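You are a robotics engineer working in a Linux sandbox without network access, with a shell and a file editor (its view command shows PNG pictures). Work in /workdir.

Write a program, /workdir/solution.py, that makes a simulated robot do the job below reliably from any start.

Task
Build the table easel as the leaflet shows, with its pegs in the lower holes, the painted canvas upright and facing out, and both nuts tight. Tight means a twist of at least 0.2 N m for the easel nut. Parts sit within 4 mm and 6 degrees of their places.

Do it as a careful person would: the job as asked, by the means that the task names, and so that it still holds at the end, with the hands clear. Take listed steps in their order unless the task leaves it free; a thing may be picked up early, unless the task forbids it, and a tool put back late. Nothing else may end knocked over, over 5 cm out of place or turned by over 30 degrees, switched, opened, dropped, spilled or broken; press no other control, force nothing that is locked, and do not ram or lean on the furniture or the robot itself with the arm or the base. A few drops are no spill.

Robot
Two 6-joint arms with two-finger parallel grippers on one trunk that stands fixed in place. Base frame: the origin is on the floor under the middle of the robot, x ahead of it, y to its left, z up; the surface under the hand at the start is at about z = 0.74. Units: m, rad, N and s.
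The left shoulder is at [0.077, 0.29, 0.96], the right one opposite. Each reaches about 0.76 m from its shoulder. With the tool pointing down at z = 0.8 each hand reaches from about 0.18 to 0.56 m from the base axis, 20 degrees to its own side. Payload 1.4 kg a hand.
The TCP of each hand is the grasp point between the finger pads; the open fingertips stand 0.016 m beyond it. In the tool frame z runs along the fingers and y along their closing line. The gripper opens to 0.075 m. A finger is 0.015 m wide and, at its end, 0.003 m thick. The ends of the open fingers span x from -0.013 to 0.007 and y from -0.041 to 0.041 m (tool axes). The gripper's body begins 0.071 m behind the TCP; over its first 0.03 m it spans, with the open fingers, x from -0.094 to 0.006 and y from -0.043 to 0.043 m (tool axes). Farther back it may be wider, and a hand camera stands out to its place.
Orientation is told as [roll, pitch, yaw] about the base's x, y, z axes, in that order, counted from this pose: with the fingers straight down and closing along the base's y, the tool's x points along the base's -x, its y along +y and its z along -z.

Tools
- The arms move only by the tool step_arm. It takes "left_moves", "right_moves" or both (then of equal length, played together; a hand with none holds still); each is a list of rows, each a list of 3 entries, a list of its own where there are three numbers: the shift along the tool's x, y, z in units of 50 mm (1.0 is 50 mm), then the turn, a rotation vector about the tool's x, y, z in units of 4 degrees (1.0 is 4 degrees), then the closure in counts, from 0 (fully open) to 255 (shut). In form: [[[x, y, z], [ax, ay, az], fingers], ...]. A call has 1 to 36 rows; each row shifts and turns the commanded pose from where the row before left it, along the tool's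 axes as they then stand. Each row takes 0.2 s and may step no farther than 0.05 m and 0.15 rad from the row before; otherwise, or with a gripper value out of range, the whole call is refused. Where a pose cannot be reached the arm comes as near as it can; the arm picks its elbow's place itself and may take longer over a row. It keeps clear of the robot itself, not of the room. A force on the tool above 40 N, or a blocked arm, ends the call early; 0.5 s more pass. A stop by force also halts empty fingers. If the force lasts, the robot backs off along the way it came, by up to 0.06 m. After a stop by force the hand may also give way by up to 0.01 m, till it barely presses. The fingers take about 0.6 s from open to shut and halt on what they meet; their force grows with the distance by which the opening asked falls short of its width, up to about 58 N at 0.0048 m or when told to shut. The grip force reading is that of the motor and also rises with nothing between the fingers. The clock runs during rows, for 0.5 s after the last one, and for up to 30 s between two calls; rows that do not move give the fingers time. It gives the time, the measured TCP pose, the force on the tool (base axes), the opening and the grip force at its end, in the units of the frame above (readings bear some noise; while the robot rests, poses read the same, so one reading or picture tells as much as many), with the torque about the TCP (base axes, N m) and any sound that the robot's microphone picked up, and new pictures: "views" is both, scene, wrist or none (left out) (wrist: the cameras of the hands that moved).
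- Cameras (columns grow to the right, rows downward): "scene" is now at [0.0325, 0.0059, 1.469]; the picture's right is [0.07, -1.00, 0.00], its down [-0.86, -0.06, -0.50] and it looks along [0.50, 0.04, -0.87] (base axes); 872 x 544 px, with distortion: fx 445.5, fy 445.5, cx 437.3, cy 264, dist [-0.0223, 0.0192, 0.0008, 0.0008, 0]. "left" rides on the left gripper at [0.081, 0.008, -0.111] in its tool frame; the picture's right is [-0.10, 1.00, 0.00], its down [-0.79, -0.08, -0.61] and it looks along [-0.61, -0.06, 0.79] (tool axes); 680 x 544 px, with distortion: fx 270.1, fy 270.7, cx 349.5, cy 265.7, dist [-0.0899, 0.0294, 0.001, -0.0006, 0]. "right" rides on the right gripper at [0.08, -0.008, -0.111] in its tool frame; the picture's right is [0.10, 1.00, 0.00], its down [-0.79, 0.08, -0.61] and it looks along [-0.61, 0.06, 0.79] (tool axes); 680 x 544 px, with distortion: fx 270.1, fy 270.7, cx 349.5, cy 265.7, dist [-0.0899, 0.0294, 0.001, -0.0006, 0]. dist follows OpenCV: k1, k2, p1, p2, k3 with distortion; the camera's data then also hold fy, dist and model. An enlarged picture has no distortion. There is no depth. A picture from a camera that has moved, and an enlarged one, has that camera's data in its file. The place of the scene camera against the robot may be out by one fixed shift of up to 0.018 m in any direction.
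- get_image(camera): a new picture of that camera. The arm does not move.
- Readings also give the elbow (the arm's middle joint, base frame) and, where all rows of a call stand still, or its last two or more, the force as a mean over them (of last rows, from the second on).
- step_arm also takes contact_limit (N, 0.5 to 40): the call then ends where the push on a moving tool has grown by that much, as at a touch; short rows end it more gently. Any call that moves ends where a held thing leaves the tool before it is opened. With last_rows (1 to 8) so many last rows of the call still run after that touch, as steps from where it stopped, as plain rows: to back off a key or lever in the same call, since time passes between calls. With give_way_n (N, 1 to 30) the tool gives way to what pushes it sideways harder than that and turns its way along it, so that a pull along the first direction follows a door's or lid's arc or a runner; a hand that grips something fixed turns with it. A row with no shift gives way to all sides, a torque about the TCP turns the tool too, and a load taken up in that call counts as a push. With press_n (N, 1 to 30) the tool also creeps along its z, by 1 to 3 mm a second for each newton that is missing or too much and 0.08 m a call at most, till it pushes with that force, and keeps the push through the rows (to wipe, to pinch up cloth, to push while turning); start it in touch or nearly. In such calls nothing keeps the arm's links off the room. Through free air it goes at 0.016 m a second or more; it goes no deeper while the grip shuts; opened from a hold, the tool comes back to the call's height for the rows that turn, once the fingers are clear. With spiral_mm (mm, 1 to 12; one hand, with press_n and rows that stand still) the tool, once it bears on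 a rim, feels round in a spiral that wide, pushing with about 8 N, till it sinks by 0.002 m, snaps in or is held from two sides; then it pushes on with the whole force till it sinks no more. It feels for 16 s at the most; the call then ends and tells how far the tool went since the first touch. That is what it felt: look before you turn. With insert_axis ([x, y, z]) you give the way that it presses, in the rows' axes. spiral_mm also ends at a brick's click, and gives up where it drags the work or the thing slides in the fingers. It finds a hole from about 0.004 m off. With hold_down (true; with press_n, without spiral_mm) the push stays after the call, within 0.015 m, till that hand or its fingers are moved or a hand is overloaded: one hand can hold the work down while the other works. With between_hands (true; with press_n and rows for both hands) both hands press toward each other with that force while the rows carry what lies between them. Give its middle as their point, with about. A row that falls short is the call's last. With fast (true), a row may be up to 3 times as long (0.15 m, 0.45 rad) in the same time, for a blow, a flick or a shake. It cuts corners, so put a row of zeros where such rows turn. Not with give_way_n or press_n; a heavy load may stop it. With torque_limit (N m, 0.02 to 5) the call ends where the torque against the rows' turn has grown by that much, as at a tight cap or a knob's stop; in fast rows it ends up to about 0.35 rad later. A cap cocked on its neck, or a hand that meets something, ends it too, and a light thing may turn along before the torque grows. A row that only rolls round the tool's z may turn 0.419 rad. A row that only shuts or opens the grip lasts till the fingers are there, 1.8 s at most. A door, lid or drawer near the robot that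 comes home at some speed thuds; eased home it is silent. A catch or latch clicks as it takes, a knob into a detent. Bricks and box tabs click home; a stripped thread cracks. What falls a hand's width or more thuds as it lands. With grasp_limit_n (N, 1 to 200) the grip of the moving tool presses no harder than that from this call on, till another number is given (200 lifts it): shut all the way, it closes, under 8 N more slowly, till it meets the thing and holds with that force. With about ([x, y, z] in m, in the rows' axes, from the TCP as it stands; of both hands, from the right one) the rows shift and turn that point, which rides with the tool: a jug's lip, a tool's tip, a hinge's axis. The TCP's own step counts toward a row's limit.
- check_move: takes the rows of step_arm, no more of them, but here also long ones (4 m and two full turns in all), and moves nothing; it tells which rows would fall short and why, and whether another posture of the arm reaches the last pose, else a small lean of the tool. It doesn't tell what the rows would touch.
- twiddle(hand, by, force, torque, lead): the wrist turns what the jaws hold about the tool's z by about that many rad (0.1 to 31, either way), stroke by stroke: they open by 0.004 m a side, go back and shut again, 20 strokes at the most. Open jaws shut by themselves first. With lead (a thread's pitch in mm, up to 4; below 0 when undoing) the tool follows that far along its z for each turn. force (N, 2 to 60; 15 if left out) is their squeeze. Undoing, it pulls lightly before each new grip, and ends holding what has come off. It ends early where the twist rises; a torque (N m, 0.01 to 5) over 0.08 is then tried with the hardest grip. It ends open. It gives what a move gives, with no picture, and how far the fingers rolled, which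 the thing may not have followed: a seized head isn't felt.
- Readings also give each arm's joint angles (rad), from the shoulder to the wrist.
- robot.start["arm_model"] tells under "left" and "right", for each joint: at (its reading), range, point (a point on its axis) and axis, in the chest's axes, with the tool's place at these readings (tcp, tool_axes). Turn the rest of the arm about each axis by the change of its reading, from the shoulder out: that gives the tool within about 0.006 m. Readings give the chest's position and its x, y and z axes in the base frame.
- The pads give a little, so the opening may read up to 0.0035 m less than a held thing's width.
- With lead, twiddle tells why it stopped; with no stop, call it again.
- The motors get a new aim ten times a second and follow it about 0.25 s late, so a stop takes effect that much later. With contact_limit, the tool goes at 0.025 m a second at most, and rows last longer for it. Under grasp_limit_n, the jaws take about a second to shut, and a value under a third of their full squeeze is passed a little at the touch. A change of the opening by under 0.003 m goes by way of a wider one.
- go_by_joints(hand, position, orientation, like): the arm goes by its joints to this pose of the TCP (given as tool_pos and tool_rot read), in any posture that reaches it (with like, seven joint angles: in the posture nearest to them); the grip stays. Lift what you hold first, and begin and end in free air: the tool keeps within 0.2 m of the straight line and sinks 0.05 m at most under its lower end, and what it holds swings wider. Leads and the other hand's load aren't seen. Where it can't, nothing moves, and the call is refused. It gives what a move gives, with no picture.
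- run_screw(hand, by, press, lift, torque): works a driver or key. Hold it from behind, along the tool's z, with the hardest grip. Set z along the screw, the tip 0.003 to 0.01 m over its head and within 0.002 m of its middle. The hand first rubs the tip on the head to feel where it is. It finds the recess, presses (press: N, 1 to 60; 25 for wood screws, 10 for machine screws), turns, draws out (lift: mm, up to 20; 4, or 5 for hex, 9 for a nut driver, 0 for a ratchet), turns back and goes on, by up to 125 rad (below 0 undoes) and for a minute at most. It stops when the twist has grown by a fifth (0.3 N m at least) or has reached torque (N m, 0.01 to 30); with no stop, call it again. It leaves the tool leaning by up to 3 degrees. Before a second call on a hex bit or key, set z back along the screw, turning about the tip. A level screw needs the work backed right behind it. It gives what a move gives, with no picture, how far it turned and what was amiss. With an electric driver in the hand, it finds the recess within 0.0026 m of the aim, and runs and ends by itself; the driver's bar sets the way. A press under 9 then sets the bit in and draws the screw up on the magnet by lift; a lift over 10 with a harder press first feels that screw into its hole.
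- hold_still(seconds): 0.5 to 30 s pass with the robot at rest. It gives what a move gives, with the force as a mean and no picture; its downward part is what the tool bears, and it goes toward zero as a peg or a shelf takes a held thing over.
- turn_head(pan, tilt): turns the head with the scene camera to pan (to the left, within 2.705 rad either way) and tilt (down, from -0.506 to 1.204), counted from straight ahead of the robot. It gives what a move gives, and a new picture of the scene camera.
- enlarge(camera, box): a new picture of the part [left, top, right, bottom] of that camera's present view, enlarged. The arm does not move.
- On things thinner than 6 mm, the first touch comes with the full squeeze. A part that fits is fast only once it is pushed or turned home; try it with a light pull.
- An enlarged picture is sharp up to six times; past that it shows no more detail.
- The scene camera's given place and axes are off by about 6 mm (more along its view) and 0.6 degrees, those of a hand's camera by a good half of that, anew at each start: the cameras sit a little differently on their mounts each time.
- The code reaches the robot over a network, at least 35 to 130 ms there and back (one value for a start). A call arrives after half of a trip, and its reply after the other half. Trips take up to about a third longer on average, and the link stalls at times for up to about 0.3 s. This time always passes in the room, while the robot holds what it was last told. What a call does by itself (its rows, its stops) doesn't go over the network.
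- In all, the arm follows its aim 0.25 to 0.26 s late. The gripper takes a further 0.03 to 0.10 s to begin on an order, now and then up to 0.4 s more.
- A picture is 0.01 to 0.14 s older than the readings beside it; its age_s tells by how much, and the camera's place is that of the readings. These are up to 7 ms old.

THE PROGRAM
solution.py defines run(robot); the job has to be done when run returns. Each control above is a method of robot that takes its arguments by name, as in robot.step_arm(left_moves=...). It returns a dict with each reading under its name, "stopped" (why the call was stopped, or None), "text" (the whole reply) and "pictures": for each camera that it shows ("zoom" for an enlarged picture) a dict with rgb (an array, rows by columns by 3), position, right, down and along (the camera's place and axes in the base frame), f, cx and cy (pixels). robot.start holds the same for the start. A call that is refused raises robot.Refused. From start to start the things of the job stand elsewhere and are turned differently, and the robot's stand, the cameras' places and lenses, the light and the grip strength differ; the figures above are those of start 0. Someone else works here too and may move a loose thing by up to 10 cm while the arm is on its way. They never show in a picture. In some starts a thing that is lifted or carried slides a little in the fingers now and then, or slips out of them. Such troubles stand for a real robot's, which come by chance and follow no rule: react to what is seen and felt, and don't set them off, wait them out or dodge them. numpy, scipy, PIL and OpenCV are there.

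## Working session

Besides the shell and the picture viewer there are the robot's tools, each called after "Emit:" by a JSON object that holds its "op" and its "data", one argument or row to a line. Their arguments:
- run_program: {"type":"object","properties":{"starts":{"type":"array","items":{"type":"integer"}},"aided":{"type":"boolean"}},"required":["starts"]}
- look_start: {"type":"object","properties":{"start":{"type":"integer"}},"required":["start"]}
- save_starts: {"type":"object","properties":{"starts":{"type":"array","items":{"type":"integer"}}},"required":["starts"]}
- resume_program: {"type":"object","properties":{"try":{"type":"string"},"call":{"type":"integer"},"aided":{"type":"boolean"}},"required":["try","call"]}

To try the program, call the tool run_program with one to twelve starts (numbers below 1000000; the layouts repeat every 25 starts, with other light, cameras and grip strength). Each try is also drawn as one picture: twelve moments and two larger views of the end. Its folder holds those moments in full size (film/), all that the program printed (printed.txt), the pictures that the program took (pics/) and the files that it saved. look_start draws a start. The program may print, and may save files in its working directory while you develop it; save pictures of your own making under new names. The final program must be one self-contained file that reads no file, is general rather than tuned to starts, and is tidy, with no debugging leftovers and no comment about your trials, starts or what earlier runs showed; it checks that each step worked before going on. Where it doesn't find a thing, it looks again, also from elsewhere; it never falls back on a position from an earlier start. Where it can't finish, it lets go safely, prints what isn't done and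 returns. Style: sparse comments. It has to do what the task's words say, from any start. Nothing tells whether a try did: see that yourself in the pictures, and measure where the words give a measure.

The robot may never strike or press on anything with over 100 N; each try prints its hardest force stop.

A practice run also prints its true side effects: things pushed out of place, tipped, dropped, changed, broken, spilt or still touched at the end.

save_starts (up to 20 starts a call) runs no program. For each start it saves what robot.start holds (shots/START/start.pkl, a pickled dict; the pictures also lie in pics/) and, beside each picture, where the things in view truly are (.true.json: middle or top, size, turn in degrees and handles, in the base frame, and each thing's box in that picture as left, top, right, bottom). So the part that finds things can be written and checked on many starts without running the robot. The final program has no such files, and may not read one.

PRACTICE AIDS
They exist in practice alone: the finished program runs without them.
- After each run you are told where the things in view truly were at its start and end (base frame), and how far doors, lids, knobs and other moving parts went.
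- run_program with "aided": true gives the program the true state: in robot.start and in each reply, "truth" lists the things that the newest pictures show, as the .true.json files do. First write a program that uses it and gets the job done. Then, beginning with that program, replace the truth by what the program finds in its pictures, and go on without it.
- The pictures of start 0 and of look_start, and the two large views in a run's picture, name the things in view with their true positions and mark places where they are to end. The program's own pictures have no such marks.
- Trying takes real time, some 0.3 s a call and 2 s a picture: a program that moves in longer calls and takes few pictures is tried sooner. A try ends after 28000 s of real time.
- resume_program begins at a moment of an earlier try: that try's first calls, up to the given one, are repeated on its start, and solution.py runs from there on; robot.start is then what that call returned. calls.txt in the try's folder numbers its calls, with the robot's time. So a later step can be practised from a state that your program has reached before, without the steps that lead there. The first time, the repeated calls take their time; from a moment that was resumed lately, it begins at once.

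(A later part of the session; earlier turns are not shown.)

Emit:
{"op": "run_program", "data": {
  "starts": [0,1,2,3,4,5,6,7,8,9,10,11]
}}

```text
start 0: the program ran to its end; ended at 520 s after 307 calls; force stops 0; side effects: none; picture: runs/036_start0/film.png
truly, at the start (base frame, m): easel cross rail middle [0.596, 0.052, 0.749], turned 14.0 degrees; easel foot middle [0.489, -0.385, 0.77], turned -3.0 degrees; easel upright middle [0.349, 0.362, 0.76], turned 1.0 degrees; ledge peg middle [0.377, -0.238, 0.752], turned -91.0 degrees; easel foot middle [0.415, -0.073, 0.771], turned 37.0 degrees; easel upright middle [0.399, 0.363, 0.76], turned 1.0 degrees; ledge peg middle [0.376, -0.293, 0.752], turned -91.0 degrees; easel ledge middle [0.661, 0.233, 0.75], turned 89.0 degrees; painted canvas middle [0.609, -0.213, 0.81], turned -91.0 degrees; easel head rail middle [0.507, 0.275, 0.757], turned 32.0 degrees; easel nut middle [0.579, -0.338, 0.75], turned -72.0 degrees; easel nut middle [0.304, -0.184, 0.747], turned 134.0 degrees; canvas board middle [0.491, -0.211, 0.758], turned -91.0 degrees; upright board middle [0.474, 0.364, 0.747], turned -89.0 degrees
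truly, at the end (base frame, m): easel cross rail middle [0.461, 0.121, 0.749], turned 30.0 degrees; easel foot middle [0.427, 0.058, 0.766], turned 29.0 degrees; easel upright middle [0.531, 0.119, 0.877], turned 30.0 degrees; ledge peg middle [0.542, 0.101, 0.825], turned 35.0 degrees; easel foot middle [0.531, 0.119, 0.766], turned 30.0 degrees; easel upright middle [0.427, 0.058, 0.877], turned 29.0 degrees; ledge peg middle [0.438, 0.04, 0.825], turned 37.0 degrees; easel ledge middle [0.661, 0.233, 0.75], turned 89.0 degrees; painted canvas middle [0.609, -0.213, 0.81], turned -91.0 degrees; easel head rail middle [0.507, 0.275, 0.757], turned 32.0 degrees; easel nut middle [0.579, -0.338, 0.75], turned -72.0 degrees; easel nut middle [0.304, -0.184, 0.747], turned 134.0 degrees; upright board middle [0.474, 0.364, 0.747], turned -89.0 degrees; canvas board middle [0.491, -0.21, 0.758], turned -91.0 degrees; green rag middle [0.423, -0.643, 0.758], its own corners [[0.356, -0.705, 0.743], [0.392, -0.633, 0.741], [0.452, -0.515, 0.741], [0.413, -0.69, 0.744]], 27% lying open
n shift_aside
    self.drag(part)
    ~~~~~~~~~^^^^^^
  File "/workdir/dev/handle.py", line 273, in drag
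    raise Trouble('the %s is out of reach' % part.kind)
arm.Trouble: the ledge is out of reach

end 307 498 s sim, 846 s real

start 1: the program ran to its end; ended at 1316 s after 862 calls; force stops 0; side effects: none; picture: runs/036_start1/film.png
truly, at the start (base frame, m): easel cross rail middle [0.513, 0.002, 0.749], turned 133.0 degrees; easel foot middle [0.448, -0.174, 0.772], turned -55.0 degrees; easel upright middle [0.355, 0.325, 0.76], turned 0.0 degrees; ledge peg middle [0.344, -0.276, 0.752], turned -89.0 degrees; easel foot middle [0.68, -0.095, 0.766], turned -158.0 degrees; easel upright middle [0.405, 0.325, 0.76], turned 0.0 degrees; ledge peg middle [0.345, -0.331, 0.752], turned -89.0 degrees; easel ledge middle [0.588, 0.329, 0.764], turned -23.0 degrees; painted canvas middle [0.575, -0.243, 0.81], turned -89.0 degrees; easel head rail middle [0.39, 0.135, 0.747], turned -179.0 degrees; easel nut middle [0.511, -0.437, 0.747], turned -73.0 degrees; easel nut middle [0.595, -0.115, 0.75], turned -139.0 degrees; canvas board middle [0.457, -0.245, 0.758], turned -89.0 degrees; upright board middle [0.48, 0.325, 0.747], turned -90.0 degrees
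truly, at the end (base frame, m): easel cross rail middle [0.425, 0.078, 0.749], turned -155.0 degrees; easel foot middle [0.494, 0.069, 0.766], turned 23.0 degrees; easel upright middle [0.494, 0.069, 0.877], turned 23.0 degrees; easel foot middle [0.386, 0.019, 0.766], turned 24.0 degrees; easel upright middle [0.385, 0.019, 0.877], turned 24.0 degrees; easel ledge middle [0.446, 0.029, 0.841], turned 25.0 degrees; painted canvas middle [0.442, 0.037, 0.909], turned 25.0 degrees; easel head rail middle [0.435, 0.056, 0.976], turned 25.0 degrees; easel nut middle [0.485, 0.092, 0.996], turned 118.0 degrees; easel nut middle [0.598, -0.111, 0.747], turned -132.0 degrees; upright board middle [0.48, 0.325, 0.747], turned -90.0 degrees; green rag middle [0.423, -0.693, 0.758], its own corners [[0.356, -0.754, 0.743], [0.392, -0.682, 0.741], [0.453, -0.565, 0.741], [0.414, -0.74, 0.744]], 27% lying open
^^^^^^^^^^^^^^^^^^^^^^^^^^^^
  File "/workdir/dev/arm.py", line 214, in path
    raise Trouble('a move of the %s arm is out of reach' % self.name)
arm.Trouble: a move of the right arm is out of reach

end 862 1314 s sim, 2207 s real

start 2: the program ran to its end; ended at 339 s after 179 calls; force stops 0; side effects: none; picture: runs/036_start2/film.png
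truly, at the start (base frame, m): easel cross rail middle [0.441, 0.044, 0.749], turned 9.0 degrees; easel foot middle [0.535, -0.077, 0.766], turned 68.0 degrees; easel upright middle [0.358, 0.288, 0.76], turned 4.0 degrees; ledge peg middle [0.36, -0.295, 0.752], turned -87.0 degrees; easel foot middle [0.539, -0.387, 0.771], turned -176.0 degrees; easel upright middle [0.408, 0.291, 0.76], turned 4.0 degrees; ledge peg middle [0.363, -0.35, 0.752], turned -87.0 degrees; easel ledge middle [0.543, 0.408, 0.756], turned 167.0 degrees; painted canvas middle [0.589, -0.253, 0.81], turned -87.0 degrees; easel head rail middle [0.633, 0.219, 0.754], turned 166.0 degrees; easel nut middle [0.406, -0.063, 0.747], turned -17.0 degrees; easel nut middle [0.683, -0.228, 0.747], turned 168.0 degrees; canvas board middle [0.472, -0.259, 0.758], turned -87.0 degrees; upright board middle [0.483, 0.297, 0.747], turned -86.0 degrees
truly, at the end (base frame, m): easel cross rail middle [0.441, 0.044, 0.749], turned 9.0 degrees; easel foot middle [0.42, 0.492, 0.766], turned 105.0 degrees; easel upright middle [0.358, 0.288, 0.76], turned 4.0 degrees; easel foot middle [0.539, -0.387, 0.771], turned -176.0 degrees; easel upright middle [0.408, 0.291, 0.76], turned 4.0 degrees; easel ledge middle [0.543, 0.408, 0.756], turned 167.0 degrees; painted canvas middle [0.589, -0.253, 0.81], turned -87.0 degrees; easel head rail middle [0.633, 0.219, 0.754], turned 166.0 degrees; easel nut middle [0.406, -0.063, 0.747], turned -17.0 degrees; canvas board middle [0.472, -0.259, 0.758], turned -87.0 degrees; upright board middle [0.483, 0.297, 0.747], turned -86.0 degrees; table easel leaflet middle [0.849, 0.013, 0.873], turned -89.0 degrees
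~~~~~~~~~~~~^^^^^^^^^^^^^^^^^^^^^^^^^^^^^^^^^^^^^^^^^^
  File "/workdir/dev/handle.py", line 166, in close_look
    raise Trouble('a part is not where it was')
arm.Trouble: a part is not where it was

end 179 339 s sim, 555 s real

start 3: the program did not end by itself; ended at 19868 s after 13040 calls; force stops 0; side effects: none; picture: runs/036_start3/film.png
truly, at the start (base frame, m): easel cross rail middle [0.617, 0.041, 0.749], turned -91.0 degrees; easel foot middle [0.489, -0.139, 0.772], turned -78.0 degrees; easel upright middle [0.366, 0.372, 0.76], turned 1.0 degrees; ledge peg middle [0.367, -0.224, 0.752], turned -90.0 degrees; easel foot middle [0.426, 0.093, 0.766], turned -154.0 degrees; easel upright middle [0.416, 0.373, 0.76], turned 1.0 degrees; ledge peg middle [0.367, -0.279, 0.752], turned -90.0 degrees; easel ledge middle [0.494, 0.373, 0.764], turned -89.0 degrees; painted canvas middle [0.598, -0.195, 0.81], turned -90.0 degrees; easel head rail middle [0.562, 0.298, 0.757], turned 85.0 degrees; easel nut middle [0.718, 0.041, 0.747], turned 34.0 degrees; easel nut middle [0.503, -0.252, 0.753], turned -103.0 degrees; green rag middle [0.423, -0.643, 0.758], its own corners [[0.356, -0.704, 0.743], [0.392, -0.632, 0.741], [0.453, -0.515, 0.741], [0.414, -0.69, 0.744]], 27% lying open; upright board middle [0.491, 0.373, 0.747], turned -89.0 degrees; canvas board middle [0.48, -0.195, 0.758], turned -90.0 degrees
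truly, at the end (base frame, m): easel cross rail middle [0.617, 0.041, 0.749], turned -91.0 degrees; easel foot middle [0.489, -0.139, 0.772], turned -78.0 degrees; easel upright middle [0.366, 0.372, 0.76], turned 1.0 degrees; ledge peg middle [0.367, -0.224, 0.752], turned -90.0 degrees; easel foot middle [0.451, 0.055, 0.766], turned -137.0 degrees; easel upright middle [0.416, 0.373, 0.76], turned 1.0 degrees; ledge peg middle [0.367, -0.279, 0.752], turned -90.0 degrees; easel ledge middle [0.494, 0.373, 0.764], turned -89.0 degrees; painted canvas middle [0.598, -0.195, 0.81], turned -90.0 degrees; easel head rail middle [0.562, 0.298, 0.757], turned 85.0 degrees; easel nut middle [0.718, 0.041, 0.747], turned 34.0 degrees; easel nut middle [0.503, -0.252, 0.753], turned -103.0 degrees; green rag middle [0.423, -0.643, 0.758], its own corners [[0.356, -0.704, 0.743], [0.392, -0.632, 0.741], [0.453, -0.515, 0.741], [0.414, -0.69, 0.744]], 27% lying open

start 4: the program ran to its end; ended at 1184 s after 713 calls; force stops 0; side effects: easel head is still touched; picture: runs/036_start4/film.png
truly, at the start (base frame, m): easel cross rail middle [0.543, 0.031, 0.749], turned 57.0 degrees; easel foot middle [0.388, -0.153, 0.772], turned -95.0 degrees; easel upright middle [0.276, 0.332, 0.76], turned -1.0 degrees; ledge peg middle [0.313, -0.272, 0.752], turned -95.0 degrees; easel foot middle [0.383, -0.218, 0.772], turned -95.0 degrees; easel upright middle [0.326, 0.332, 0.76], turned -1.0 degrees; ledge peg middle [0.309, -0.326, 0.752], turned -95.0 degrees; easel ledge middle [0.445, 0.38, 0.764], turned 95.0 degrees; painted canvas middle [0.546, -0.261, 0.81], turned -95.0 degrees; easel head rail middle [0.582, 0.353, 0.751],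 turned -61.0 degrees; easel nut middle [0.489, -0.314, 0.753], turned -49.0 degrees; easel nut middle [0.429, -0.039, 0.747], turned -89.0 degrees; canvas board middle [0.428, -0.251, 0.758], turned -95.0 degrees; upright board middle [0.401, 0.331, 0.747], turned -91.0 degrees
truly, at the end (base frame, m): easel cross rail middle [0.429, 0.086, 0.749], turned 20.0 degrees; easel foot middle [0.498, 0.071, 0.766], turned 20.0 degrees; easel upright middle [0.385, 0.03, 0.877], turned 20.0 degrees; easel foot middle [0.386, 0.03, 0.766], turned 20.0 degrees; easel upright middle [0.498, 0.071, 0.877], turned 20.0 degrees; easel ledge middle [0.448, 0.036, 0.841], turned 20.0 degrees; painted canvas middle [0.443, 0.044, 0.909], turned 20.0 degrees; easel head rail middle [0.557, 0.243, 0.774], turned -98.0 degrees; easel nut middle [0.494, -0.314, 0.753], turned -50.0 degrees; easel nut middle [0.298, -0.065, 0.747], turned -89.0 degrees; upright board middle [0.38, 0.332, 0.747], turned -95.0 degrees; table easel leaflet middle [0.803, 0.041, 0.873], turned -95.0 degrees; green rag middle [0.373, -0.693, 0.758], its own corners [[0.306, -0.755, 0.743], [0.342, -0.683, 0.741], [0.402, -0.565, 0.741], [0.363, -0.74, 0.744]], 27% lying open; orange painting shirt middle [0.63, 0.741, 0.742], its own corners (two of the hem, then the upper outer ends) [[0.463, 0.51, 0.742], [0.797, 0.51, 0.742], [0.882, 0.856, 0.742], [0.378, 0.856, 0.743]], the middle of its top edge [0.63, 0.944, 0.742], 100% lying open; purple painting shirt middle [0.67, 0.741, 0.746], its own corners (two of the hem, then the upper outer ends) [[0.503, 0.51, 0.748], [0.836, 0.51, 0.743], [0.922, 0.855, 0.743], [0.418, 0.855, 0.748]], the middle of its top edge [0.67, 0.944, 0.746], 100% lying open
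above))
    ~~~~~~~^^^^^^^^^^^^^^^^^^^^^^^
  File "/workdir/dev/handle.py", line 18, in go
    raise Trouble('there is no way for the %s arm' % arm.name)
arm.Trouble: there is no way for the left arm

end 713 1184 s sim, 1939 s real

start 5: the program ran to its end; ended at 1748 s after 1107 calls; force stops 0; side effects: none; picture: runs/036_start5/film.png
truly, at the start (base frame, m): easel cross rail middle [0.496, 0.03, 0.749], turned 90.0 degrees; easel foot middle [0.317, 0.004, 0.766], turned 164.0 degrees; easel upright middle [0.328, 0.307, 0.76], turned -2.0 degrees; ledge peg middle [0.317, -0.274, 0.752], turned -90.0 degrees; easel foot middle [0.375, -0.195, 0.772], turned 70.0 degrees; easel upright middle [0.378, 0.306, 0.76], turned -2.0 degrees; ledge peg middle [0.317, -0.329, 0.752], turned -90.0 degrees; easel ledge middle [0.576, 0.379, 0.76], turned -170.0 degrees; painted canvas middle [0.548, -0.245, 0.81], turned -90.0 degrees; easel head rail middle [0.576, 0.123, 0.751], turned 87.0 degrees; easel nut middle [0.435, 0.047, 0.747], turned 119.0 degrees; easel nut middle [0.274, -0.394, 0.747], turned -92.0 degrees; canvas board middle [0.43, -0.245, 0.758], turned -90.0 degrees; upright board middle [0.453, 0.303, 0.747], turned -92.0 degrees
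truly, at the end (base frame, m): easel cross rail middle [0.409, 0.056, 0.749], turned -163.0 degrees; easel foot middle [0.477, 0.037, 0.766], turned 17.0 degrees; easel upright middle [0.364, 0.002, 0.877], turned 16.0 degrees; ledge peg middle [0.483, 0.017, 0.825], turned 21.0 degrees; easel foot middle [0.363, 0.003, 0.766], turned 18.0 degrees; easel upright middle [0.477, 0.036, 0.877], turned 16.0 degrees; easel ledge middle [0.425, 0.004, 0.841], turned 17.0 degrees; painted canvas middle [0.423, 0.011, 0.909], turned 17.0 degrees; easel head rail middle [0.417, 0.029, 0.977], turned 17.0 degrees; easel nut middle [0.471, 0.056, 0.993], turned -92.0 degrees; easel nut middle [0.358, 0.022, 0.993], turned 103.0 degrees; green rag middle [0.373, -0.693, 0.758], its own corners [[0.306, -0.754, 0.743], [0.342, -0.682, 0.741], [0.403, -0.565, 0.741], [0.364, -0.74, 0.744]], 27% lying open
end 1107 1748 s sim, 3322 s real

start 6: the program ran to its end; ended at 326 s after 215 calls; force stops 0; side effects: none; picture: runs/036_start6/film.png
truly, at the start (base frame, m): easel cross rail middle [0.459, -0.067, 0.749], turned -85.0 degrees; easel foot middle [0.661, -0.069, 0.766], turned -29.0 degrees; easel upright middle [0.417, 0.214, 0.76], turned -3.0 degrees; ledge peg middle [0.417, -0.375, 0.752], turned -90.0 degrees; easel foot middle [0.556, -0.567, 0.766], turned 90.0 degrees; easel upright middle [0.467, 0.212, 0.76], turned -3.0 degrees; ledge peg middle [0.417, -0.43, 0.752], turned -90.0 degrees; easel ledge middle [0.533, -0.023, 0.75], turned 91.0 degrees; painted canvas middle [0.648, -0.345, 0.81], turned -90.0 degrees; easel head rail middle [0.709, 0.147, 0.755], turned 105.0 degrees; easel nut middle [0.529, -0.169, 0.747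], turned 128.0 degrees; easel nut middle [0.529, -0.25, 0.753], turned 140.0 degrees; green rag middle [0.473, -0.793, 0.758], its own corners [[0.406, -0.855, 0.743], [0.442, -0.783, 0.741], [0.502, -0.665, 0.741], [0.463, -0.84, 0.744]], 27% lying open; upright board middle [0.542, 0.208, 0.747], turned -93.0 degrees
truly, at the end (base frame, m): easel cross rail middle [0.469, -0.106, 0.749], turned 156.0 degrees; easel foot middle [0.43, -0.046, 0.766], turned 156.0 degrees; easel upright middle [0.417, 0.214, 0.76], turned -3.0 degrees; ledge peg middle [0.417, -0.375, 0.752], turned -90.0 degrees; easel foot middle [0.54, -0.097, 0.766], turned 155.0 degrees; easel upright middle [0.467, 0.212, 0.76], turned -3.0 degrees; ledge peg middle [0.417, -0.43, 0.752], turned -90.0 degrees; easel ledge middle [0.577, 0.462, 0.755], turned 166.0 degrees; painted canvas middle [0.648, -0.345, 0.81], turned -90.0 degrees; easel head rail middle [0.709, 0.147, 0.755], turned 105.0 degrees; easel nut middle [0.475, -0.303, 0.753], turned 128.0 degrees; easel nut middle [0.529, -0.25, 0.753], turned 140.0 degrees
shift_aside
    self.drag(part)
    ~~~~~~~~~^^^^^^
  File "/workdir/dev/handle.py", line 273, in drag
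    raise Trouble('the %s is out of reach' % part.kind)
arm.Trouble: the upright is out of reach

end 215 320 s sim, 633 s real

start 7: the program did not end by itself; ended at 18439 s after 12151 calls; force stops 0; side effects: none; picture: runs/036_start7/film.png
truly, at the start (base frame, m): easel cross rail middle [0.412, 0.059, 0.749], turned -31.0 degrees; easel foot middle [0.409, -0.075, 0.766], turned 78.0 degrees; easel upright middle [0.355, 0.275, 0.76], turned 0.0 degrees; ledge peg middle [0.382, -0.316, 0.752], turned -91.0 degrees; easel foot middle [0.617, 0.005, 0.766], turned -110.0 degrees; easel upright middle [0.405, 0.275, 0.76], turned 0.0 degrees; ledge peg middle [0.381, -0.371, 0.752], turned -91.0 degrees; easel ledge middle [0.5, 0.303, 0.764], turned 88.0 degrees; painted canvas middle [0.614, -0.29, 0.81], turned -91.0 degrees; easel head rail middle [0.676, 0.167, 0.747], turned -93.0 degrees; easel nut middle [0.58, -0.362, 0.753], turned 90.0 degrees; easel nut middle [0.506, -0.328, 0.753], turned 104.0 degrees; canvas board middle [0.496, -0.288, 0.758], turned -91.0 degrees; upright board middle [0.48, 0.275, 0.747], turned -90.0 degrees
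truly, at the end (base frame, m): easel cross rail middle [0.411, 0.058, 0.749], turned -32.0 degrees; easel foot middle [0.471, 0.494, 0.768], turned 104.0 degrees; easel upright middle [0.355, 0.275, 0.76], turned 0.0 degrees; ledge peg middle [0.382, -0.316, 0.752], turned -91.0 degrees; easel foot middle [0.473, 0.065, 0.766], turned -130.0 degrees; easel upright middle [0.405, 0.275, 0.76], turned 0.0 degrees; ledge peg middle [0.381, -0.371, 0.752], turned -91.0 degrees; easel ledge middle [0.5, 0.303, 0.764], turned 88.0 degrees; painted canvas middle [0.614, -0.29, 0.81], turned -91.0 degrees; easel head rail middle [0.676, 0.167, 0.747], turned -93.0 degrees; easel nut middle [0.58, -0.362, 0.753], turned 90.0 degrees; easel nut middle [0.506, -0.328, 0.753], turned 104.0 degrees; upright board middle [0.48, 0.275, 0.747], turned -90.0 degrees; green rag middle [0.423, -0.743, 0.758], its own corners [[0.356, -0.805, 0.743], [0.392, -0.733, 0.741], [0.452, -0.615, 0.741], [0.413, -0.79, 0.744]], 27% lying open

start 8: the program ran to its end; ended at 838 s after 496 calls; force stops 0; side effects: none; picture: runs/036_start8/film.png
truly, at the start (base frame, m): easel cross rail middle [0.63, 0.023, 0.749], turned 127.0 degrees; easel foot middle [0.456, -0.137, 0.77], turned -41.0 degrees; easel upright middle [0.355, 0.273, 0.76], turned 3.0 degrees; ledge peg middle [0.367, -0.325, 0.752], turned -90.0 degrees; easel foot middle [0.496, -0.302, 0.772], turned 122.0 degrees; easel upright middle [0.405, 0.275, 0.76], turned 3.0 degrees; ledge peg middle [0.367, -0.38, 0.752], turned -90.0 degrees; easel ledge middle [0.416, 0.013, 0.75], turned -21.0 degrees; painted canvas middle [0.598, -0.295, 0.81], turned -90.0 degrees; easel head rail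 middle [0.598, 0.376, 0.755], turned 32.0 degrees; easel nut middle [0.311, -0.297, 0.747], turned -59.0 degrees; easel nut middle [0.54, -0.501, 0.747], turned -74.0 degrees; canvas board middle [0.48, -0.295, 0.758], turned -90.0 degrees; upright board middle [0.48, 0.279, 0.747], turned -87.0 degrees
truly, at the end (base frame, m): easel cross rail middle [0.448, 0.037, 0.749], turned -162.0 degrees; easel foot middle [0.517, 0.02, 0.766], turned 18.0 degrees; easel upright middle [0.517, 0.02, 0.877], turned 18.0 degrees; easel foot middle [0.402, -0.018, 0.766], turned 17.0 degrees; easel upright middle [0.402, -0.018, 0.877], turned 18.0 degrees; easel ledge middle [0.464, -0.015, 0.841], turned 18.0 degrees; painted canvas middle [0.598, -0.295, 0.81], turned -90.0 degrees; easel head rail middle [0.598, 0.376, 0.755], turned 32.0 degrees; easel nut middle [0.311, -0.297, 0.747], turned -59.0 degrees; easel nut middle [0.54, -0.501, 0.747], turned -74.0 degrees; canvas board middle [0.48, -0.295, 0.758], turned -90.0 degrees; upright board middle [0.48, 0.279, 0.747], turned -87.0 degrees; green rag middle [0.423, -0.743, 0.758], its own corners [[0.356, -0.805, 0.743], [0.392, -0.733, 0.741], [0.452, -0.615, 0.741], [0.413, -0.79, 0.744]], 27% lying open
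~~~^^^^^^^^^^^^^^^^^^^^^^^^^^^^^^^^^^^^^^^
  File "/workdir/dev/handle.py", line 18, in go
    raise Trouble('there is no way for the %s arm' % arm.name)
arm.Trouble: there is no way for the left arm

end 496 802 s sim, 1520 s real

start 9: the program ran to its end; ended at 379 s after 217 calls; force stops 0; side effects: none; picture: runs/036_start9/film.png
truly, at the start (base frame, m): easel cross rail middle [0.397, -0.1, 0.749], turned -99.0 degrees; easel foot middle [0.702, -0.325, 0.766], turned -180.0 degrees; easel upright middle [0.384, 0.229, 0.76], turned -4.0 degrees; ledge peg middle [0.417, -0.375, 0.752], turned -90.0 degrees; easel foot middle [0.562, -0.214, 0.77], turned -89.0 degrees; easel upright middle [0.434, 0.226, 0.76], turned -4.0 degrees; ledge peg middle [0.417, -0.43, 0.752], turned -90.0 degrees; easel ledge middle [0.509, 0.164, 0.764], turned 78.0 degrees; painted canvas middle [0.648, -0.345, 0.81], turned -90.0 degrees; easel head rail middle [0.649, 0.125, 0.755], turned -16.0 degrees; easel nut middle [0.469, -0.152, 0.747], turned -176.0 degrees; easel nut middle [0.609, -0.413, 0.753], turned 121.0 degrees; canvas board middle [0.53, -0.345, 0.758], turned -90.0 degrees; upright board middle [0.509, 0.221, 0.747], turned -94.0 degrees
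truly, at the end (base frame, m): easel cross rail middle [0.465, -0.088, 0.749], turned 161.0 degrees; easel foot middle [0.702, -0.325, 0.766], turned -180.0 degrees; easel upright middle [0.384, 0.229, 0.76], turned -4.0 degrees; ledge peg middle [0.417, -0.375, 0.752], turned -90.0 degrees; easel foot middle [0.535, -0.072, 0.766], turned 160.0 degrees; easel upright middle [0.434, 0.226, 0.76], turned -4.0 degrees; ledge peg middle [0.417, -0.43, 0.752], turned -90.0 degrees; easel ledge middle [0.509, 0.164, 0.764], turned 78.0 degrees; painted canvas middle [0.648, -0.345, 0.81], turned -90.0 degrees; easel head rail middle [0.649, 0.125, 0.755], turned -16.0 degrees; easel nut middle [0.442, -0.294, 0.753], turned -177.0 degrees; easel nut middle [0.609, -0.413, 0.753], turned 121.0 degrees; orange painting shirt middle [0.73, 0.641, 0.742], its own corners (two of the hem, then the upper outer ends) [[0.563, 0.41, 0.742], [0.897, 0.41, 0.742], [0.982, 0.756, 0.742], [0.478, 0.756, 0.743]], the middle of its top edge [0.73, 0.844, 0.742], 100% lying open; purple painting shirt middle [0.77, 0.641, 0.746], its own corners (two of the hem, then the upper outer ends) [[0.603, 0.41, 0.748], [0.936, 0.41, 0.743], [1.022, 0.755, 0.743], [0.518, 0.755, 0.748]], the middle of its top edge [0.77, 0.844, 0.746], 100% lying open; upright board middle [0.509, 0.221, 0.747], turned -94.0 degrees
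in shift_aside
    self.drag(part)
    ~~~~~~~~~^^^^^^
  File "/workdir/dev/handle.py", line 273, in drag
    raise Trouble('the %s is out of reach' % part.kind)
arm.Trouble: the foot is out of reach

end 217 368 s sim, 616 s real

start 10: the program ran to its end; ended at 364 s after 217 calls; force stops 0; side effects: none; picture: runs/036_start10/film.png
truly, at the start (base frame, m): easel cross rail middle [0.771, -0.126, 0.749], turned -93.0 degrees; easel foot middle [0.468, -0.056, 0.769], turned -142.0 degrees; easel upright middle [0.443, 0.295, 0.76], turned 2.0 degrees; ledge peg middle [0.467, -0.275, 0.752], turned -90.0 degrees; easel foot middle [0.532, -0.215, 0.772], turned -90.0 degrees; easel upright middle [0.493, 0.297, 0.76], turned 2.0 degrees; ledge peg middle [0.467, -0.33, 0.752], turned -90.0 degrees; easel ledge middle [0.564, 0.213, 0.762], turned 106.0 degrees; painted canvas middle [0.698, -0.245, 0.81], turned -90.0 degrees; easel head rail middle [0.7, 0.347, 0.758], turned 48.0 degrees; easel nut middle [0.536, 0.064, 0.747], turned 145.0 degrees; easel nut middle [0.49, -0.44, 0.747], turned -161.0 degrees; upright board middle [0.568, 0.299, 0.747], turned -88.0 degrees; green rag middle [0.523, -0.693, 0.758], its own corners [[0.456, -0.755, 0.743], [0.492, -0.683, 0.741], [0.552, -0.565, 0.741], [0.513, -0.74, 0.744]], 27% lying open
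truly, at the end (base frame, m): easel cross rail middle [0.771, -0.126, 0.749], turned -93.0 degrees; easel foot middle [0.534, -0.155, 0.772], turned 90.0 degrees; easel upright middle [0.443, 0.295, 0.76], turned 2.0 degrees; ledge peg middle [0.467, -0.275, 0.752], turned -90.0 degrees; easel foot middle [0.532, -0.215, 0.772], turned -90.0 degrees; easel upright middle [0.493, 0.297, 0.76], turned 2.0 degrees; ledge peg middle [0.467, -0.33, 0.752], turned -90.0 degrees; easel ledge middle [0.604, 0.471, 0.75], turned 0.0 degrees; painted canvas middle [0.698, -0.245, 0.81], turned -90.0 degrees; easel head rail middle [0.701, 0.348, 0.758], turned 55.0 degrees; easel nut middle [0.47, 0.503, 0.747], turned 149.0 degrees; easel nut middle [0.49, -0.44, 0.747], turned -161.0 degrees; upright board middle [0.568, 0.299, 0.747], turned -88.0 degrees; orange painting shirt middle [0.78, 0.741, 0.742], its own corners (two of the hem, then the upper outer ends) [[0.613, 0.51, 0.742], [0.947, 0.51, 0.742], [1.032, 0.856, 0.742], [0.528, 0.856, 0.743]], the middle of its top edge [0.78, 0.944, 0.742], 100% lying open; purple painting shirt middle [0.82, 0.741, 0.746], its own corners (two of the hem, then the upper outer ends) [[0.653, 0.51, 0.748], [0.986, 0.51, 0.743], [1.072, 0.855, 0.743], [0.568, 0.855, 0.748]], the middle of its top edge [0.82, 0.944, 0.746], 100% lying open
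in shift_aside
    self.drag(part)
    ~~~~~~~~~^^^^^^
  File "/workdir/dev/handle.py", line 273, in drag
    raise Trouble('the %s is out of reach' % part.kind)
arm.Trouble: the rail is out of reach

end 217 364 s sim, 596 s real

start 11: the program ran to its end; ended at 1656 s after 1085 calls; force stops 0; side effects: none; picture: runs/036_start11/film.png
truly, at the start (base frame, m): easel cross rail middle [0.551, 0.124, 0.749], turned 165.0 degrees; easel foot middle [0.507, -0.013, 0.769], turned 56.0 degrees; easel upright middle [0.448, 0.344, 0.76], turned 5.0 degrees; ledge peg middle [0.467, -0.225, 0.752], turned -90.0 degrees; easel foot middle [0.543, -0.369, 0.766], turned -87.0 degrees; easel upright middle [0.498, 0.349, 0.76], turned 5.0 degrees; ledge peg middle [0.467, -0.28, 0.752], turned -90.0 degrees; easel ledge middle [0.576, 0.355, 0.764], turned -85.0 degrees; painted canvas middle [0.698, -0.195, 0.81], turned -90.0 degrees; easel head rail middle [0.735, 0.326, 0.756], turned -178.0 degrees; easel nut middle [0.632, 0.037, 0.747], turned -71.0 degrees; green rag middle [0.523, -0.643, 0.758], its own corners [[0.456, -0.705, 0.743], [0.492, -0.633, 0.741], [0.552, -0.515, 0.741], [0.513, -0.69, 0.744]], 27% lying open; upright board middle [0.573, 0.355, 0.747], turned -85.0 degrees
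truly, at the end (base frame, m): easel cross rail middle [0.525, 0.07, 0.749], turned -175.0 degrees; easel foot middle [0.588, 0.038, 0.766], turned 5.0 degrees; easel upright middle [0.589, 0.038, 0.877], turned 5.0 degrees; ledge peg middle [0.591, 0.015, 0.825], turned 17.0 degrees; easel foot middle [0.469, 0.027, 0.766], turned 5.0 degrees; easel upright middle [0.469, 0.027, 0.877], turned 5.0 degrees; easel ledge middle [0.531, 0.016, 0.841], turned 5.0 degrees; painted canvas middle [0.682, -0.16, 0.81], turned -84.0 degrees; easel head rail middle [0.737, 0.323, 0.755], turned -173.0 degrees; easel nut middle [0.469, -0.102, 0.753], turned -71.0 degrees; easel nut middle [0.768, -0.199, 0.747], turned 12.0 degrees; canvas board middle [0.564, -0.174, 0.758], turned -84.0 degrees; upright board middle [0.573, 0.355, 0.747], turned -85.0 degrees
n onward.items()) + 1.5 / len(onward) + 0.008 / room
                                                  ~~~~~~~^^^
KeyError: (<arm.Arm object at 0x7f9b1233aad0>, <plan.Grasp object at 0x7f9b1209e0d0>)

end 1085 1656 s sim, 2804 s real
```

```bash
cd /workdir/runs; for s in 3 7; do echo "== $s"; grep -v "MARK" 036_start$s/log.txt | head -32 | cut -c1-210; done
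```

```text
== 3
9 4s found [('ledge', array([0.4967, 0.3728, 0.7647])), ('foot', array([0.4267, 0.0916, 0.7665])), ('foot', array([ 0.4886, -0.1419,  0.7725])), ('rail', array([0.6177, 0.0379, 0.7498])), ('head', array([0.5646
32 69s site [0.43 0.11 0.74] 0.4363
32 69s drag foot left 2 [ 0.3037 -0.3972 -0.866 ] [0.3925 0.1651 0.7731] [0.3827 0.1479 0.7731]
41 86s dragged [5.6616 7.0499 2.398 ] [0.8 0.9 3.9]
47 92s lies [-7.8 -5.1 -0.1|0.2 -0.1 -4.4]
56 102s drag foot left 2 [ 0.497   0.0546 -0.866 ] [0.3865 0.1508 0.7729] [0.3864 0.1311 0.7729]
65 123s dragged [ 0.0572 15.9584  1.729 ] [-1.5  4.   7.2]
71 128s lies [-7.5 -17.5 -0.1|0.2 0.2 -2.7]
80 140s drag foot left 2 [ 0.4971  0.0542 -0.866 ] [0.3865 0.1505 0.7732] [0.3864 0.1308 0.7732]
91 163s dragged [-0.2611 15.639   2.3602] [-0.5  2.5  6.5]
98 170s lies [-7.1 -17.0 0.1|0.2 -0.2 -2.9]
107 182s drag foot left 2 [ 0.4971  0.0539 -0.866 ] [0.3866 0.1502 0.7731] [0.3865 0.1305 0.7731]
115 202s dragged [-0.4361 15.2531  2.2533] [-0.8  2.7  5.7]
121 207s lies [-7.2 -17.4 0.1|0.1 -0.2 -2.9]
130 219s drag foot left 2 [ 0.4971  0.0535 -0.866 ] [0.3867 0.1499 0.7732] [0.3865 0.1302 0.7732]
141 242s dragged [ 0.0813 14.306   2.2196] [0.3 3.3 4.9]
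147 248s lies [-7.0 -17.0 -0.0|0.2 -0.2 -2.9]
156 260s drag foot left 2 [ 0.4972  0.0532 -0.866 ] [0.3867 0.1496 0.7733] [0.3866 0.1299 0.7733]
165 281s dragged [-0.4668  9.5097  2.1697] [-0.1  2.9  4.7]
171 286s lies [-4.3 -11.5 0.2|0.2 0.1 -2.5]
180 298s drag foot left 2 [ 0.498   0.0448 -0.866 ] [0.3868 0.1429 0.7733] [0.3867 0.1232 0.7733]
191 322s dragged [-1.4954 15.9654  2.2518] [-0.3  2.6  5.5]
197 327s lies [-7.2 -17.2 0.2|0.1 0.0 -2.8]
206 339s drag foot left 2 [ 0.498   0.0446 -0.866 ] [0.3869 0.1427 0.7733] [0.3867 0.123  0.7733]
216 362s dragged [-1.2399 11.9208  2.2385] [-1.   2.7  5.8]
223 368s lies [-5.6 -14.2 0.4|0.6 0.3 -2.5]
232 380s drag foot left 2 [ 0.2838 -0.4117 -0.866 ] [0.391  0.1484 0.7735] [0.3913 0.1285 0.7735]
242 401s dragged [1.0197 5.2406 1.6436] [-2.4  1.9  8.1]
248 407s lies [-1.6 -4.6 -0.0|0.0 -0.4 -3.3]
257 418s drag foot left 2 [ 0.4889 -0.1048 -0.866 ] [0.3892 0.1284 0.7735] [0.3892 0.1086 0.7735]
267 440s dragged [ 0.1003 11.716   2.7583] [-0.9  3.   7.5]
273 445s lies [-5.2 -12.2 -0.6|0.1 -0.0 -3.0]
== 7
9 5s found [('rail', array([0.4121, 0.0621, 0.7494])), ('ledge', array([0.4969, 0.3078, 0.7655])), ('foot', array([ 0.4115, -0.0729,  0.7659])), ('head', array([0.6738, 0.1743, 0.7483])), ('foot', array([0.6182
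33 70s site [0.43 0.04 0.74] 0.3491
39 70s aside foot left [0.4877 0.5061 0.74  ] 1.833
47 90s take foot [-0.1 0.8 0.8|-0.1 0.0 -0.1]
49 91s width 0.0312 0.032
51 93s feel 0.5 [-0.7 -0.0 -0.3|0.2 -0.4 0.0]
55 104s feel 0.5 [-0.2 -0.0 -0.1|-0.1 0.6 0.0]
58 107s down [-0.3 -0.9 2.3|-0.2 -0.0 -0.1]
62 110s drag foot left 2 [ 0.4395 -0.2384 -0.866 ] [0.5427 0.0411 0.7728] [0.5253 0.0511 0.7728]
70 125s dragged [ 2.9398 -1.677   0.0703] [ 2.3 -2.   2.2]
76 130s lies [0.4 7.6 0.5|0.2 -0.2 0.5]
85 141s drag foot left 2 [ 0.4399 -0.2376 -0.866 ] [0.5322 0.0479 0.7727] [0.5149 0.0579 0.7727]
93 160s dragged [ 3.7854 -2.6452 -0.2791] [ 2.1 -1.1  2.7]
100 166s lies [1.2 7.2 0.4|0.2 0.0 0.9]
109 177s aside foot right [ 0.435  -0.3035  0.746 ] 0
114 195s TROUBLE the foot lies otherwise than it seemed
114 195s drag foot left 2 [ 0.4397 -0.238  -0.866 ] [0.5155 0.0505 0.773 ] [0.4981 0.0605 0.773 ]
126 228s dragged [ 3.3386 -2.6127 -0.6082] [ 2.1 -2.2  2.2]
132 233s lies [0.1 7.6 -0.2|-0.0 0.4 0.0]
141 244s drag foot left 2 [ 0.4402 -0.237  -0.866 ] [0.5076 0.0561 0.7728] [0.4902 0.0661 0.7728]
150 264s dragged [ 3.1277 -3.1524 -0.286 ] [ 2.8 -0.7  2.7]
157 270s lies [-0.1 8.3 0.3|0.1 0.2 0.1]
166 282s drag foot left 2 [ 0.4407 -0.2361 -0.866 ] [0.4975 0.0626 0.773 ] [0.4802 0.0726 0.773 ]
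175 302s dragged [ 2.9824 -2.6091 -0.1404] [ 2.6 -1.2  2.3]
182 308s lies [-0.5 6.3 0.2|0.1 0.0 0.2]
191 320s drag foot left 2 [ 0.4871 -0.1127 -0.866 ] [0.488  0.0719 0.7735] [0.4707 0.0819 0.7735]
201 340s dragged [ 5.2199 -2.987   0.7819] [ 1.4 -2.2  3.2]
207 346s lies [0.7 8.9 0.3|0.2 0.0 0.2]
216 357s drag foot left 2 [ 0.4873 -0.1121 -0.866 ] [0.4785 0.0776 0.7736] [0.4611 0.0876 0.7736]
226 377s dragged [ 4.0816 -3.132   0.7128] [ 2.3 -1.3  2.1]
232 382s lies [1.1 9.8 -0.1|0.1 0.0 0.4]
241 394s aside foot right [ 0.435  -0.2885  0.746 ] 0
```

```bash
cd /workdir/runs; for s in 0 1 2 4 5 6 8 9 10 11; do echo "== $s"; grep "TROUBLE\|STOPPED\|SOUND\|refused\|MARK done\|MARK prepared\| drag\|dropped" 036_start$s/log.txt | sed 's/ [0-9:]* cpu.*//; s/MARK //' | cut -c1-130 | awk '{printf "%s | ", $0} END {print ""}'; done
```

```text
== 0
32 69s prepared | 58 107s done rail | 89 143s done foot | 128 205s done foot | 167 264s done upright | 202 315s done upright | 252 401s done peg | 298 479s done peg | 298 479s TROUBLE the ledge is out of reach | 302 498s TROUBLE the ledge is out of reach | 303 498s TROUBLE the ledge is out of reach | 304 498s TROUBLE the ledge is out of reach | 305 498s TROUBLE the ledge is out of reach | 306 498s TROUBLE the ledge is out of reach | 307 498s TROUBLE the ledge is out of reach |   File "/workdir/dev/handle.py", line 273, in drag | 
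== 1
46 98s prepared | 105 199s done rail | 175 306s done foot | 175 306s drag foot left 3 [ 0.4896 -0.4561 -0.7431] [ 0.6587 -0.0183  0.7711] [0.624  0.0017 0.7711] | 185 322s dragged [ 3.2652 -1.1233  0.6321] [ 3.1 -1.6  2.7] | 267 451s done foot | 305 507s done upright | 336 560s done upright | 416 684s done peg | 474 764s done peg | 486 789s drag ledge left 5 [ 0.4974 -0.0514 -0.866 ] [0.5269 0.3751 0.7764] [0.4971 0.4463 0.7764] | 494 820s dragged [-20.2667 -10.3151 -20.8891] [-1.8 -1.7  0. ] | 553 909s done ledge | 596 978s done canvas | 644 1050s done head | 849 1298s TROUBLE the fingers missed the nut | 857 1314s TROUBLE a move of the right arm is out of reach | 858 1314s TROUBLE a move of the right arm is out of reach | 859 1314s TROUBLE a move of the right arm is out of reach | 860 1314s TROUBLE a move of the right arm is out of reach | 861 1314s TROUBLE a move of the right arm is out of reach | 862 1314s TROUBLE a move of the right arm is out of reach | 
== 2
46 104s prepared | 95 186s TROUBLE a part is not where it was | 109 211s TROUBLE a part is not where it was | 123 237s TROUBLE a part is not where it was | 137 262s TROUBLE a part is not where it was | 151 288s TROUBLE a part is not where it was | 165 313s TROUBLE a part is not where it was | 179 339s TROUBLE a part is not where it was | 
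== 4
33 76s prepared | 80 142s done rail | 136 228s done foot | 175 297s done foot | 175 297s TROUBLE there is no way for the right arm | 223 375s done upright | 254 422s done upright | 326 538s done peg | 398 647s done peg | 477 779s done ledge | 523 854s done canvas | 531 880s TROUBLE the head lies otherwise than it seemed | 532 880s drag head left 4 [ 0.4998 -0.0149 -0.866 ] [0.6207 0.2807 0.7737] [0.6707 0.2978 0.7737] | 542 904s dragged [ -8.3065  -7.4022 -13.8255] [-2.6 -0.9  3.6] | 557 920s drag head left 6 [ 0.4873  0.1118 -0.866 ] [0.5583 0.4169 0.7763] [0.5586 0.3287 0.7763] | 565 944s dragged [6.0927 5.069  2.5237] [1.5 0.  2.2] | 580 959s drag head left 9 [ 0.4979 -0.0454 -0.866 ] [0.5858 0.2547 0.7755] [0.6827 0.3529 0.7755] | 588 988s dragged [-38.6206 -40.1205 -19.1394] [-6.3 -3.9  6.8] | 603 1005s drag head left 11 [ 0.4914  0.0926 -0.866 ] [0.5756 0.3998 0.7757] [0.5519 0.2244 0.7757] | 613 1035s dragged [ 5.3015  3.5548 -2.0671] [ 3.1 -0.7  1.9] | 629 1052s drag head left 2 [ 0.4353 -0.246  -0.866 ] [0.5528 0.1731 0.7718] [0.5355 0.1632 0.7718] | 637 1071s dragged [8.4325 4.2809 1.4057] [ 3.5 -0.2  2.6] | 652 1088s TROUBLE no grasp was found for the head | 653 1088s drag head left 2 [ 0.4319 -0.2519 -0.866 ] [0.5457 0.1679 0.7728] [0.5284 0.158  0.7728] | 661 1107s dragged [7.3962 4.1472 1.6536] [ 2.8 -0.7  1.2] | 701 1162s TROUBLE there is no way for the left arm | 704 1170s TROUBLE a move of the left arm is out of reach | 707 1173s TROUBLE there is no way for the left arm | 710 1181s TROUBLE a move of the left arm is out of reach | 713 1184s TROUBLE there is no way for the left arm | 
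== 5
33 70s prepared | 102 181s done rail | 145 248s done foot | 188 312s done foot | 228 375s done upright | 277 441s done upright | 347 554s done peg | 416 654s done peg | 416 654s drag ledge left 2 [ 0.4971 -0.0536 -0.866 ] [0.4938 0.3678 0.7867] [0.5111 0.3579 0.7867] | 429 679s dragged [-10.8796   7.8601  -2.5087] [-1.5  1.4  5.4] | 514 819s done ledge | 559 893s done canvas | 610 972s done head | 797 1280s STOPPED step_arm stopped in row 4 (left hand): the torque grew by the amount asked; the commanded pose is now the measur | 838 1330s done nut | 1046 1664s STOPPED step_arm stopped in row 4 (right hand): the torque grew by the amount asked; the commanded pose is now the meas | 1101 1728s done nut | 
== 6
32 69s prepared | 100 175s done rail | 135 216s done foot | 202 303s done foot | 202 303s TROUBLE the upright is out of reach | 210 320s TROUBLE the upright is out of reach | 211 320s TROUBLE the upright is out of reach | 212 320s TROUBLE the upright is out of reach | 213 320s TROUBLE the upright is out of reach | 214 320s TROUBLE the upright is out of reach | 215 320s TROUBLE the upright is out of reach |   File "/workdir/dev/handle.py", line 273, in drag | 
== 8
33 72s prepared | 105 201s done rail | 194 321s done foot | 254 417s done foot | 292 473s done upright | 339 538s done upright | 386 621s done peg | 434 696s done peg | 487 785s done ledge | 487 785s TROUBLE there is no way for the left arm | 491 802s TROUBLE there is no way for the left arm | 492 802s TROUBLE there is no way for the left arm | 493 802s TROUBLE there is no way for the left arm | 494 802s TROUBLE there is no way for the left arm | 495 802s TROUBLE there is no way for the left arm | 496 802s TROUBLE there is no way for the left arm | 
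== 9
45 98s prepared | 73 145s TROUBLE a part is not where it was | 105 188s done rail | 168 264s done foot | 211 368s TROUBLE the foot is out of reach | 212 368s TROUBLE the foot is out of reach | 213 368s TROUBLE the foot is out of reach | 214 368s TROUBLE the foot is out of reach | 215 368s TROUBLE the foot is out of reach | 216 368s TROUBLE the foot is out of reach | 217 368s TROUBLE the foot is out of reach |   File "/workdir/dev/handle.py", line 273, in drag | 
== 10
33 68s prepared | 50 95s STOPPED step_arm stopped in row 8 (left hand): the held thing left the tool; the commanded pose is now the measured one | 50 95s TROUBLE the ledge slipped out of the fingers | 53 98s dropped ledge [0.5728 0.2894 0.8185] | 117 195s drag ledge left 2 [ 0.4779 -0.1472 -0.866 ] [0.5706 0.1455 0.7721] [0.5534 0.1356 0.7721] | 126 212s dragged [2.8256 0.6014 0.4055] [2.6 1.6 1.7] | 146 244s TROUBLE a part is not where it was | 160 275s TROUBLE the ledge lies otherwise than it seemed | 160 275s drag ledge left 2 [ 0.4753 -0.1551 -0.866 ] [0.556  0.1354 0.77  ] [0.536  0.1355 0.77  ] | 170 297s dragged [ 2.986  -1.6179  0.3394] [ 2.7 -0.7  2.3] | 217 364s TROUBLE the rail is out of reach | 217 364s TROUBLE the rail is out of reach | 217 364s TROUBLE the rail is out of reach | 217 364s TROUBLE the rail is out of reach |   File "/workdir/dev/handle.py", line 273, in drag | 
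== 11
49 112s prepared | 53 120s TROUBLE a part is not where it was | 152 275s done rail | 187 317s done foot | 227 382s done foot | 269 454s done upright | 272 467s TROUBLE there is no way for the left arm | 312 535s done upright | 367 627s TROUBLE the peg does not go home | 412 676s TROUBLE the peg and its place are not both to be seen | 423 695s TROUBLE there is no place to put the peg down | 470 746s TROUBLE the peg does not go home | 481 765s TROUBLE there is no place to put the peg down | 533 827s done peg | 540 845s TROUBLE a part is not where it was | 603 926s done peg | 615 948s drag ledge left 2 [ 0.4985 -0.0384 -0.866 ] [0.5896 0.2566 0.7819] [0.5722 0.2468 0.7819] | 625 968s dragged [-2.0274  0.3892 -4.8468] [ 2.9 -0.8  1.5] | 640 984s drag ledge left 2 [ 0.4978 -0.0471 -0.866 ] [0.5727 0.2541 0.7828] [0.5555 0.2442 0.7828] | 652 1005s dragged [-0.5162  1.632  -3.6566] [2.7 1.1 1.5] | 668 1022s drag ledge left 2 [ 0.4968 -0.0568 -0.866 ] [0.5535 0.2462 0.7837] [0.5363 0.2363 0.7837] | 676 1040s dragged [-0.4085  3.3302 -5.1807] [2.9 0.6 1. ] | 691 1056s drag ledge left 2 [ 0.4628 -0.1893 -0.866 ] [0.5408 0.2392 0.788 ] [0.5234 0.2491 0.788 ] | 701 1076s dragged [-2.9672 -2.5689 -6.5182] [ 2.2 -0.8  0.3] | 716 1092s drag ledge left 2 [ 0.4643 -0.1855 -0.866 ] [0.5275 0.2448 0.788 ] [0.5102 0.2349 0.788 ] | 726 1112s dragged [-4.7217  1.5362 -7.7271] [2.9 0.6 1.7] | 742 1129s TROUBLE no grasp was found for the ledge | 743 1129s drag ledge left 2 [ 0.461  -0.1937 -0.866 ] [0.5118 0.2385 0.79  ] [0.5018 0.2214 0.79  ] | 751 1148s dragged [ -7.8216   4.7092 -11.2402] [1.4 0.2 0.7] | 766 1163s drag ledge left 2 [ 0.4568 -0.2033 -0.866 ] [0.5035 0.2301 0.7848] [0.4935 0.2129 0.7848] | 771 1176s TROUBLE a part is not where it was | 781 1187s drag ledge left 2 [ 0.4567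 -0.2034 -0.866 ] [0.5059 0.2296 0.7829] [0.4959 0.2125 0.7829] | 789 1206s dragged [-0.5965  4.1036 -4.1474] [1.4 0.4 2.1] | 804 1223s drag ledge left 2 [ 0.4504 -0.2171 -0.866 ] [0.5    0.2169 0.7759] [0.4901 0.1998 0.7759] | 813 1242s dragged [4.1353 2.2241 1.6959] [2.7 0.  2.5] | 828 1259s drag ledge left 2 [ 0.4425 -0.2328 -0.866 ] [0.4951 0.2019 0.774 ] [0.4852 0.1848 0.774 ] | 838 1279s dragged [4.6345 3.4334 1.1716] [1.5 1.5 3.1] | 853 1296s drag ledge left 2 [ 0.435  -0.2464 -0.866 ] [0.4904 0.1887 0.7724] [0.4804 0.1716 0.7724] | 865 1318s dragged [3.9656 6.5314 1.0287] [0.6 0.3 3.8] | 880 1335s drag ledge left 2 [ 0.4315 -0.2527 -0.866 ] [0.4885 0.1827 0.7717] [0.4713 0.1728 0.7717] | 889 1354s dragged [6.1789 2.8065 2.5033] [2.  1.  3.3] | 905 1372s TROUBLE no grasp was found for the ledge | 906 1372s drag ledge left 2 [ 0.4267 -0.2607 -0.866 ] [0.4798 0.1766 0.7712] [0.4626 0.1667 0.7712] | 915 1392s dragged [-11.5747   3.8712  -7.1018] [0.6 0.4 0.5] | 930 1408s drag ledge left 2 [ 0.4263 -0.2613 -0.866 ] [0.4786 0.1762 0.7711] [0.4614 0.1664 0.7711] | 939 1428s dragged [ 5.3668 -0.3256  1.6493] [ 2.5 -0.2  2.8] | 954 1445s drag ledge left 2 [ 0.4258 -0.262  -0.866 ] [0.478  0.1756 0.771 ] [0.4608 0.1658 0.771 ] | 965 1466s dragged [9.5082 4.345  3.0658] [2.2 0.3 3.2] | 980 1483s drag ledge left 2 [ 0.4228 -0.267  -0.866 ] [0.4728 0.1719 0.7711] [0.4556 0.1621 0.7711] | 989 1502s dragged [7.3558 3.5872 2.6416] [1.8 0.6 2.6] | 1035 1576s TROUBLE no grasp was found for the ledge | 1085 1656s done ledge | 
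```

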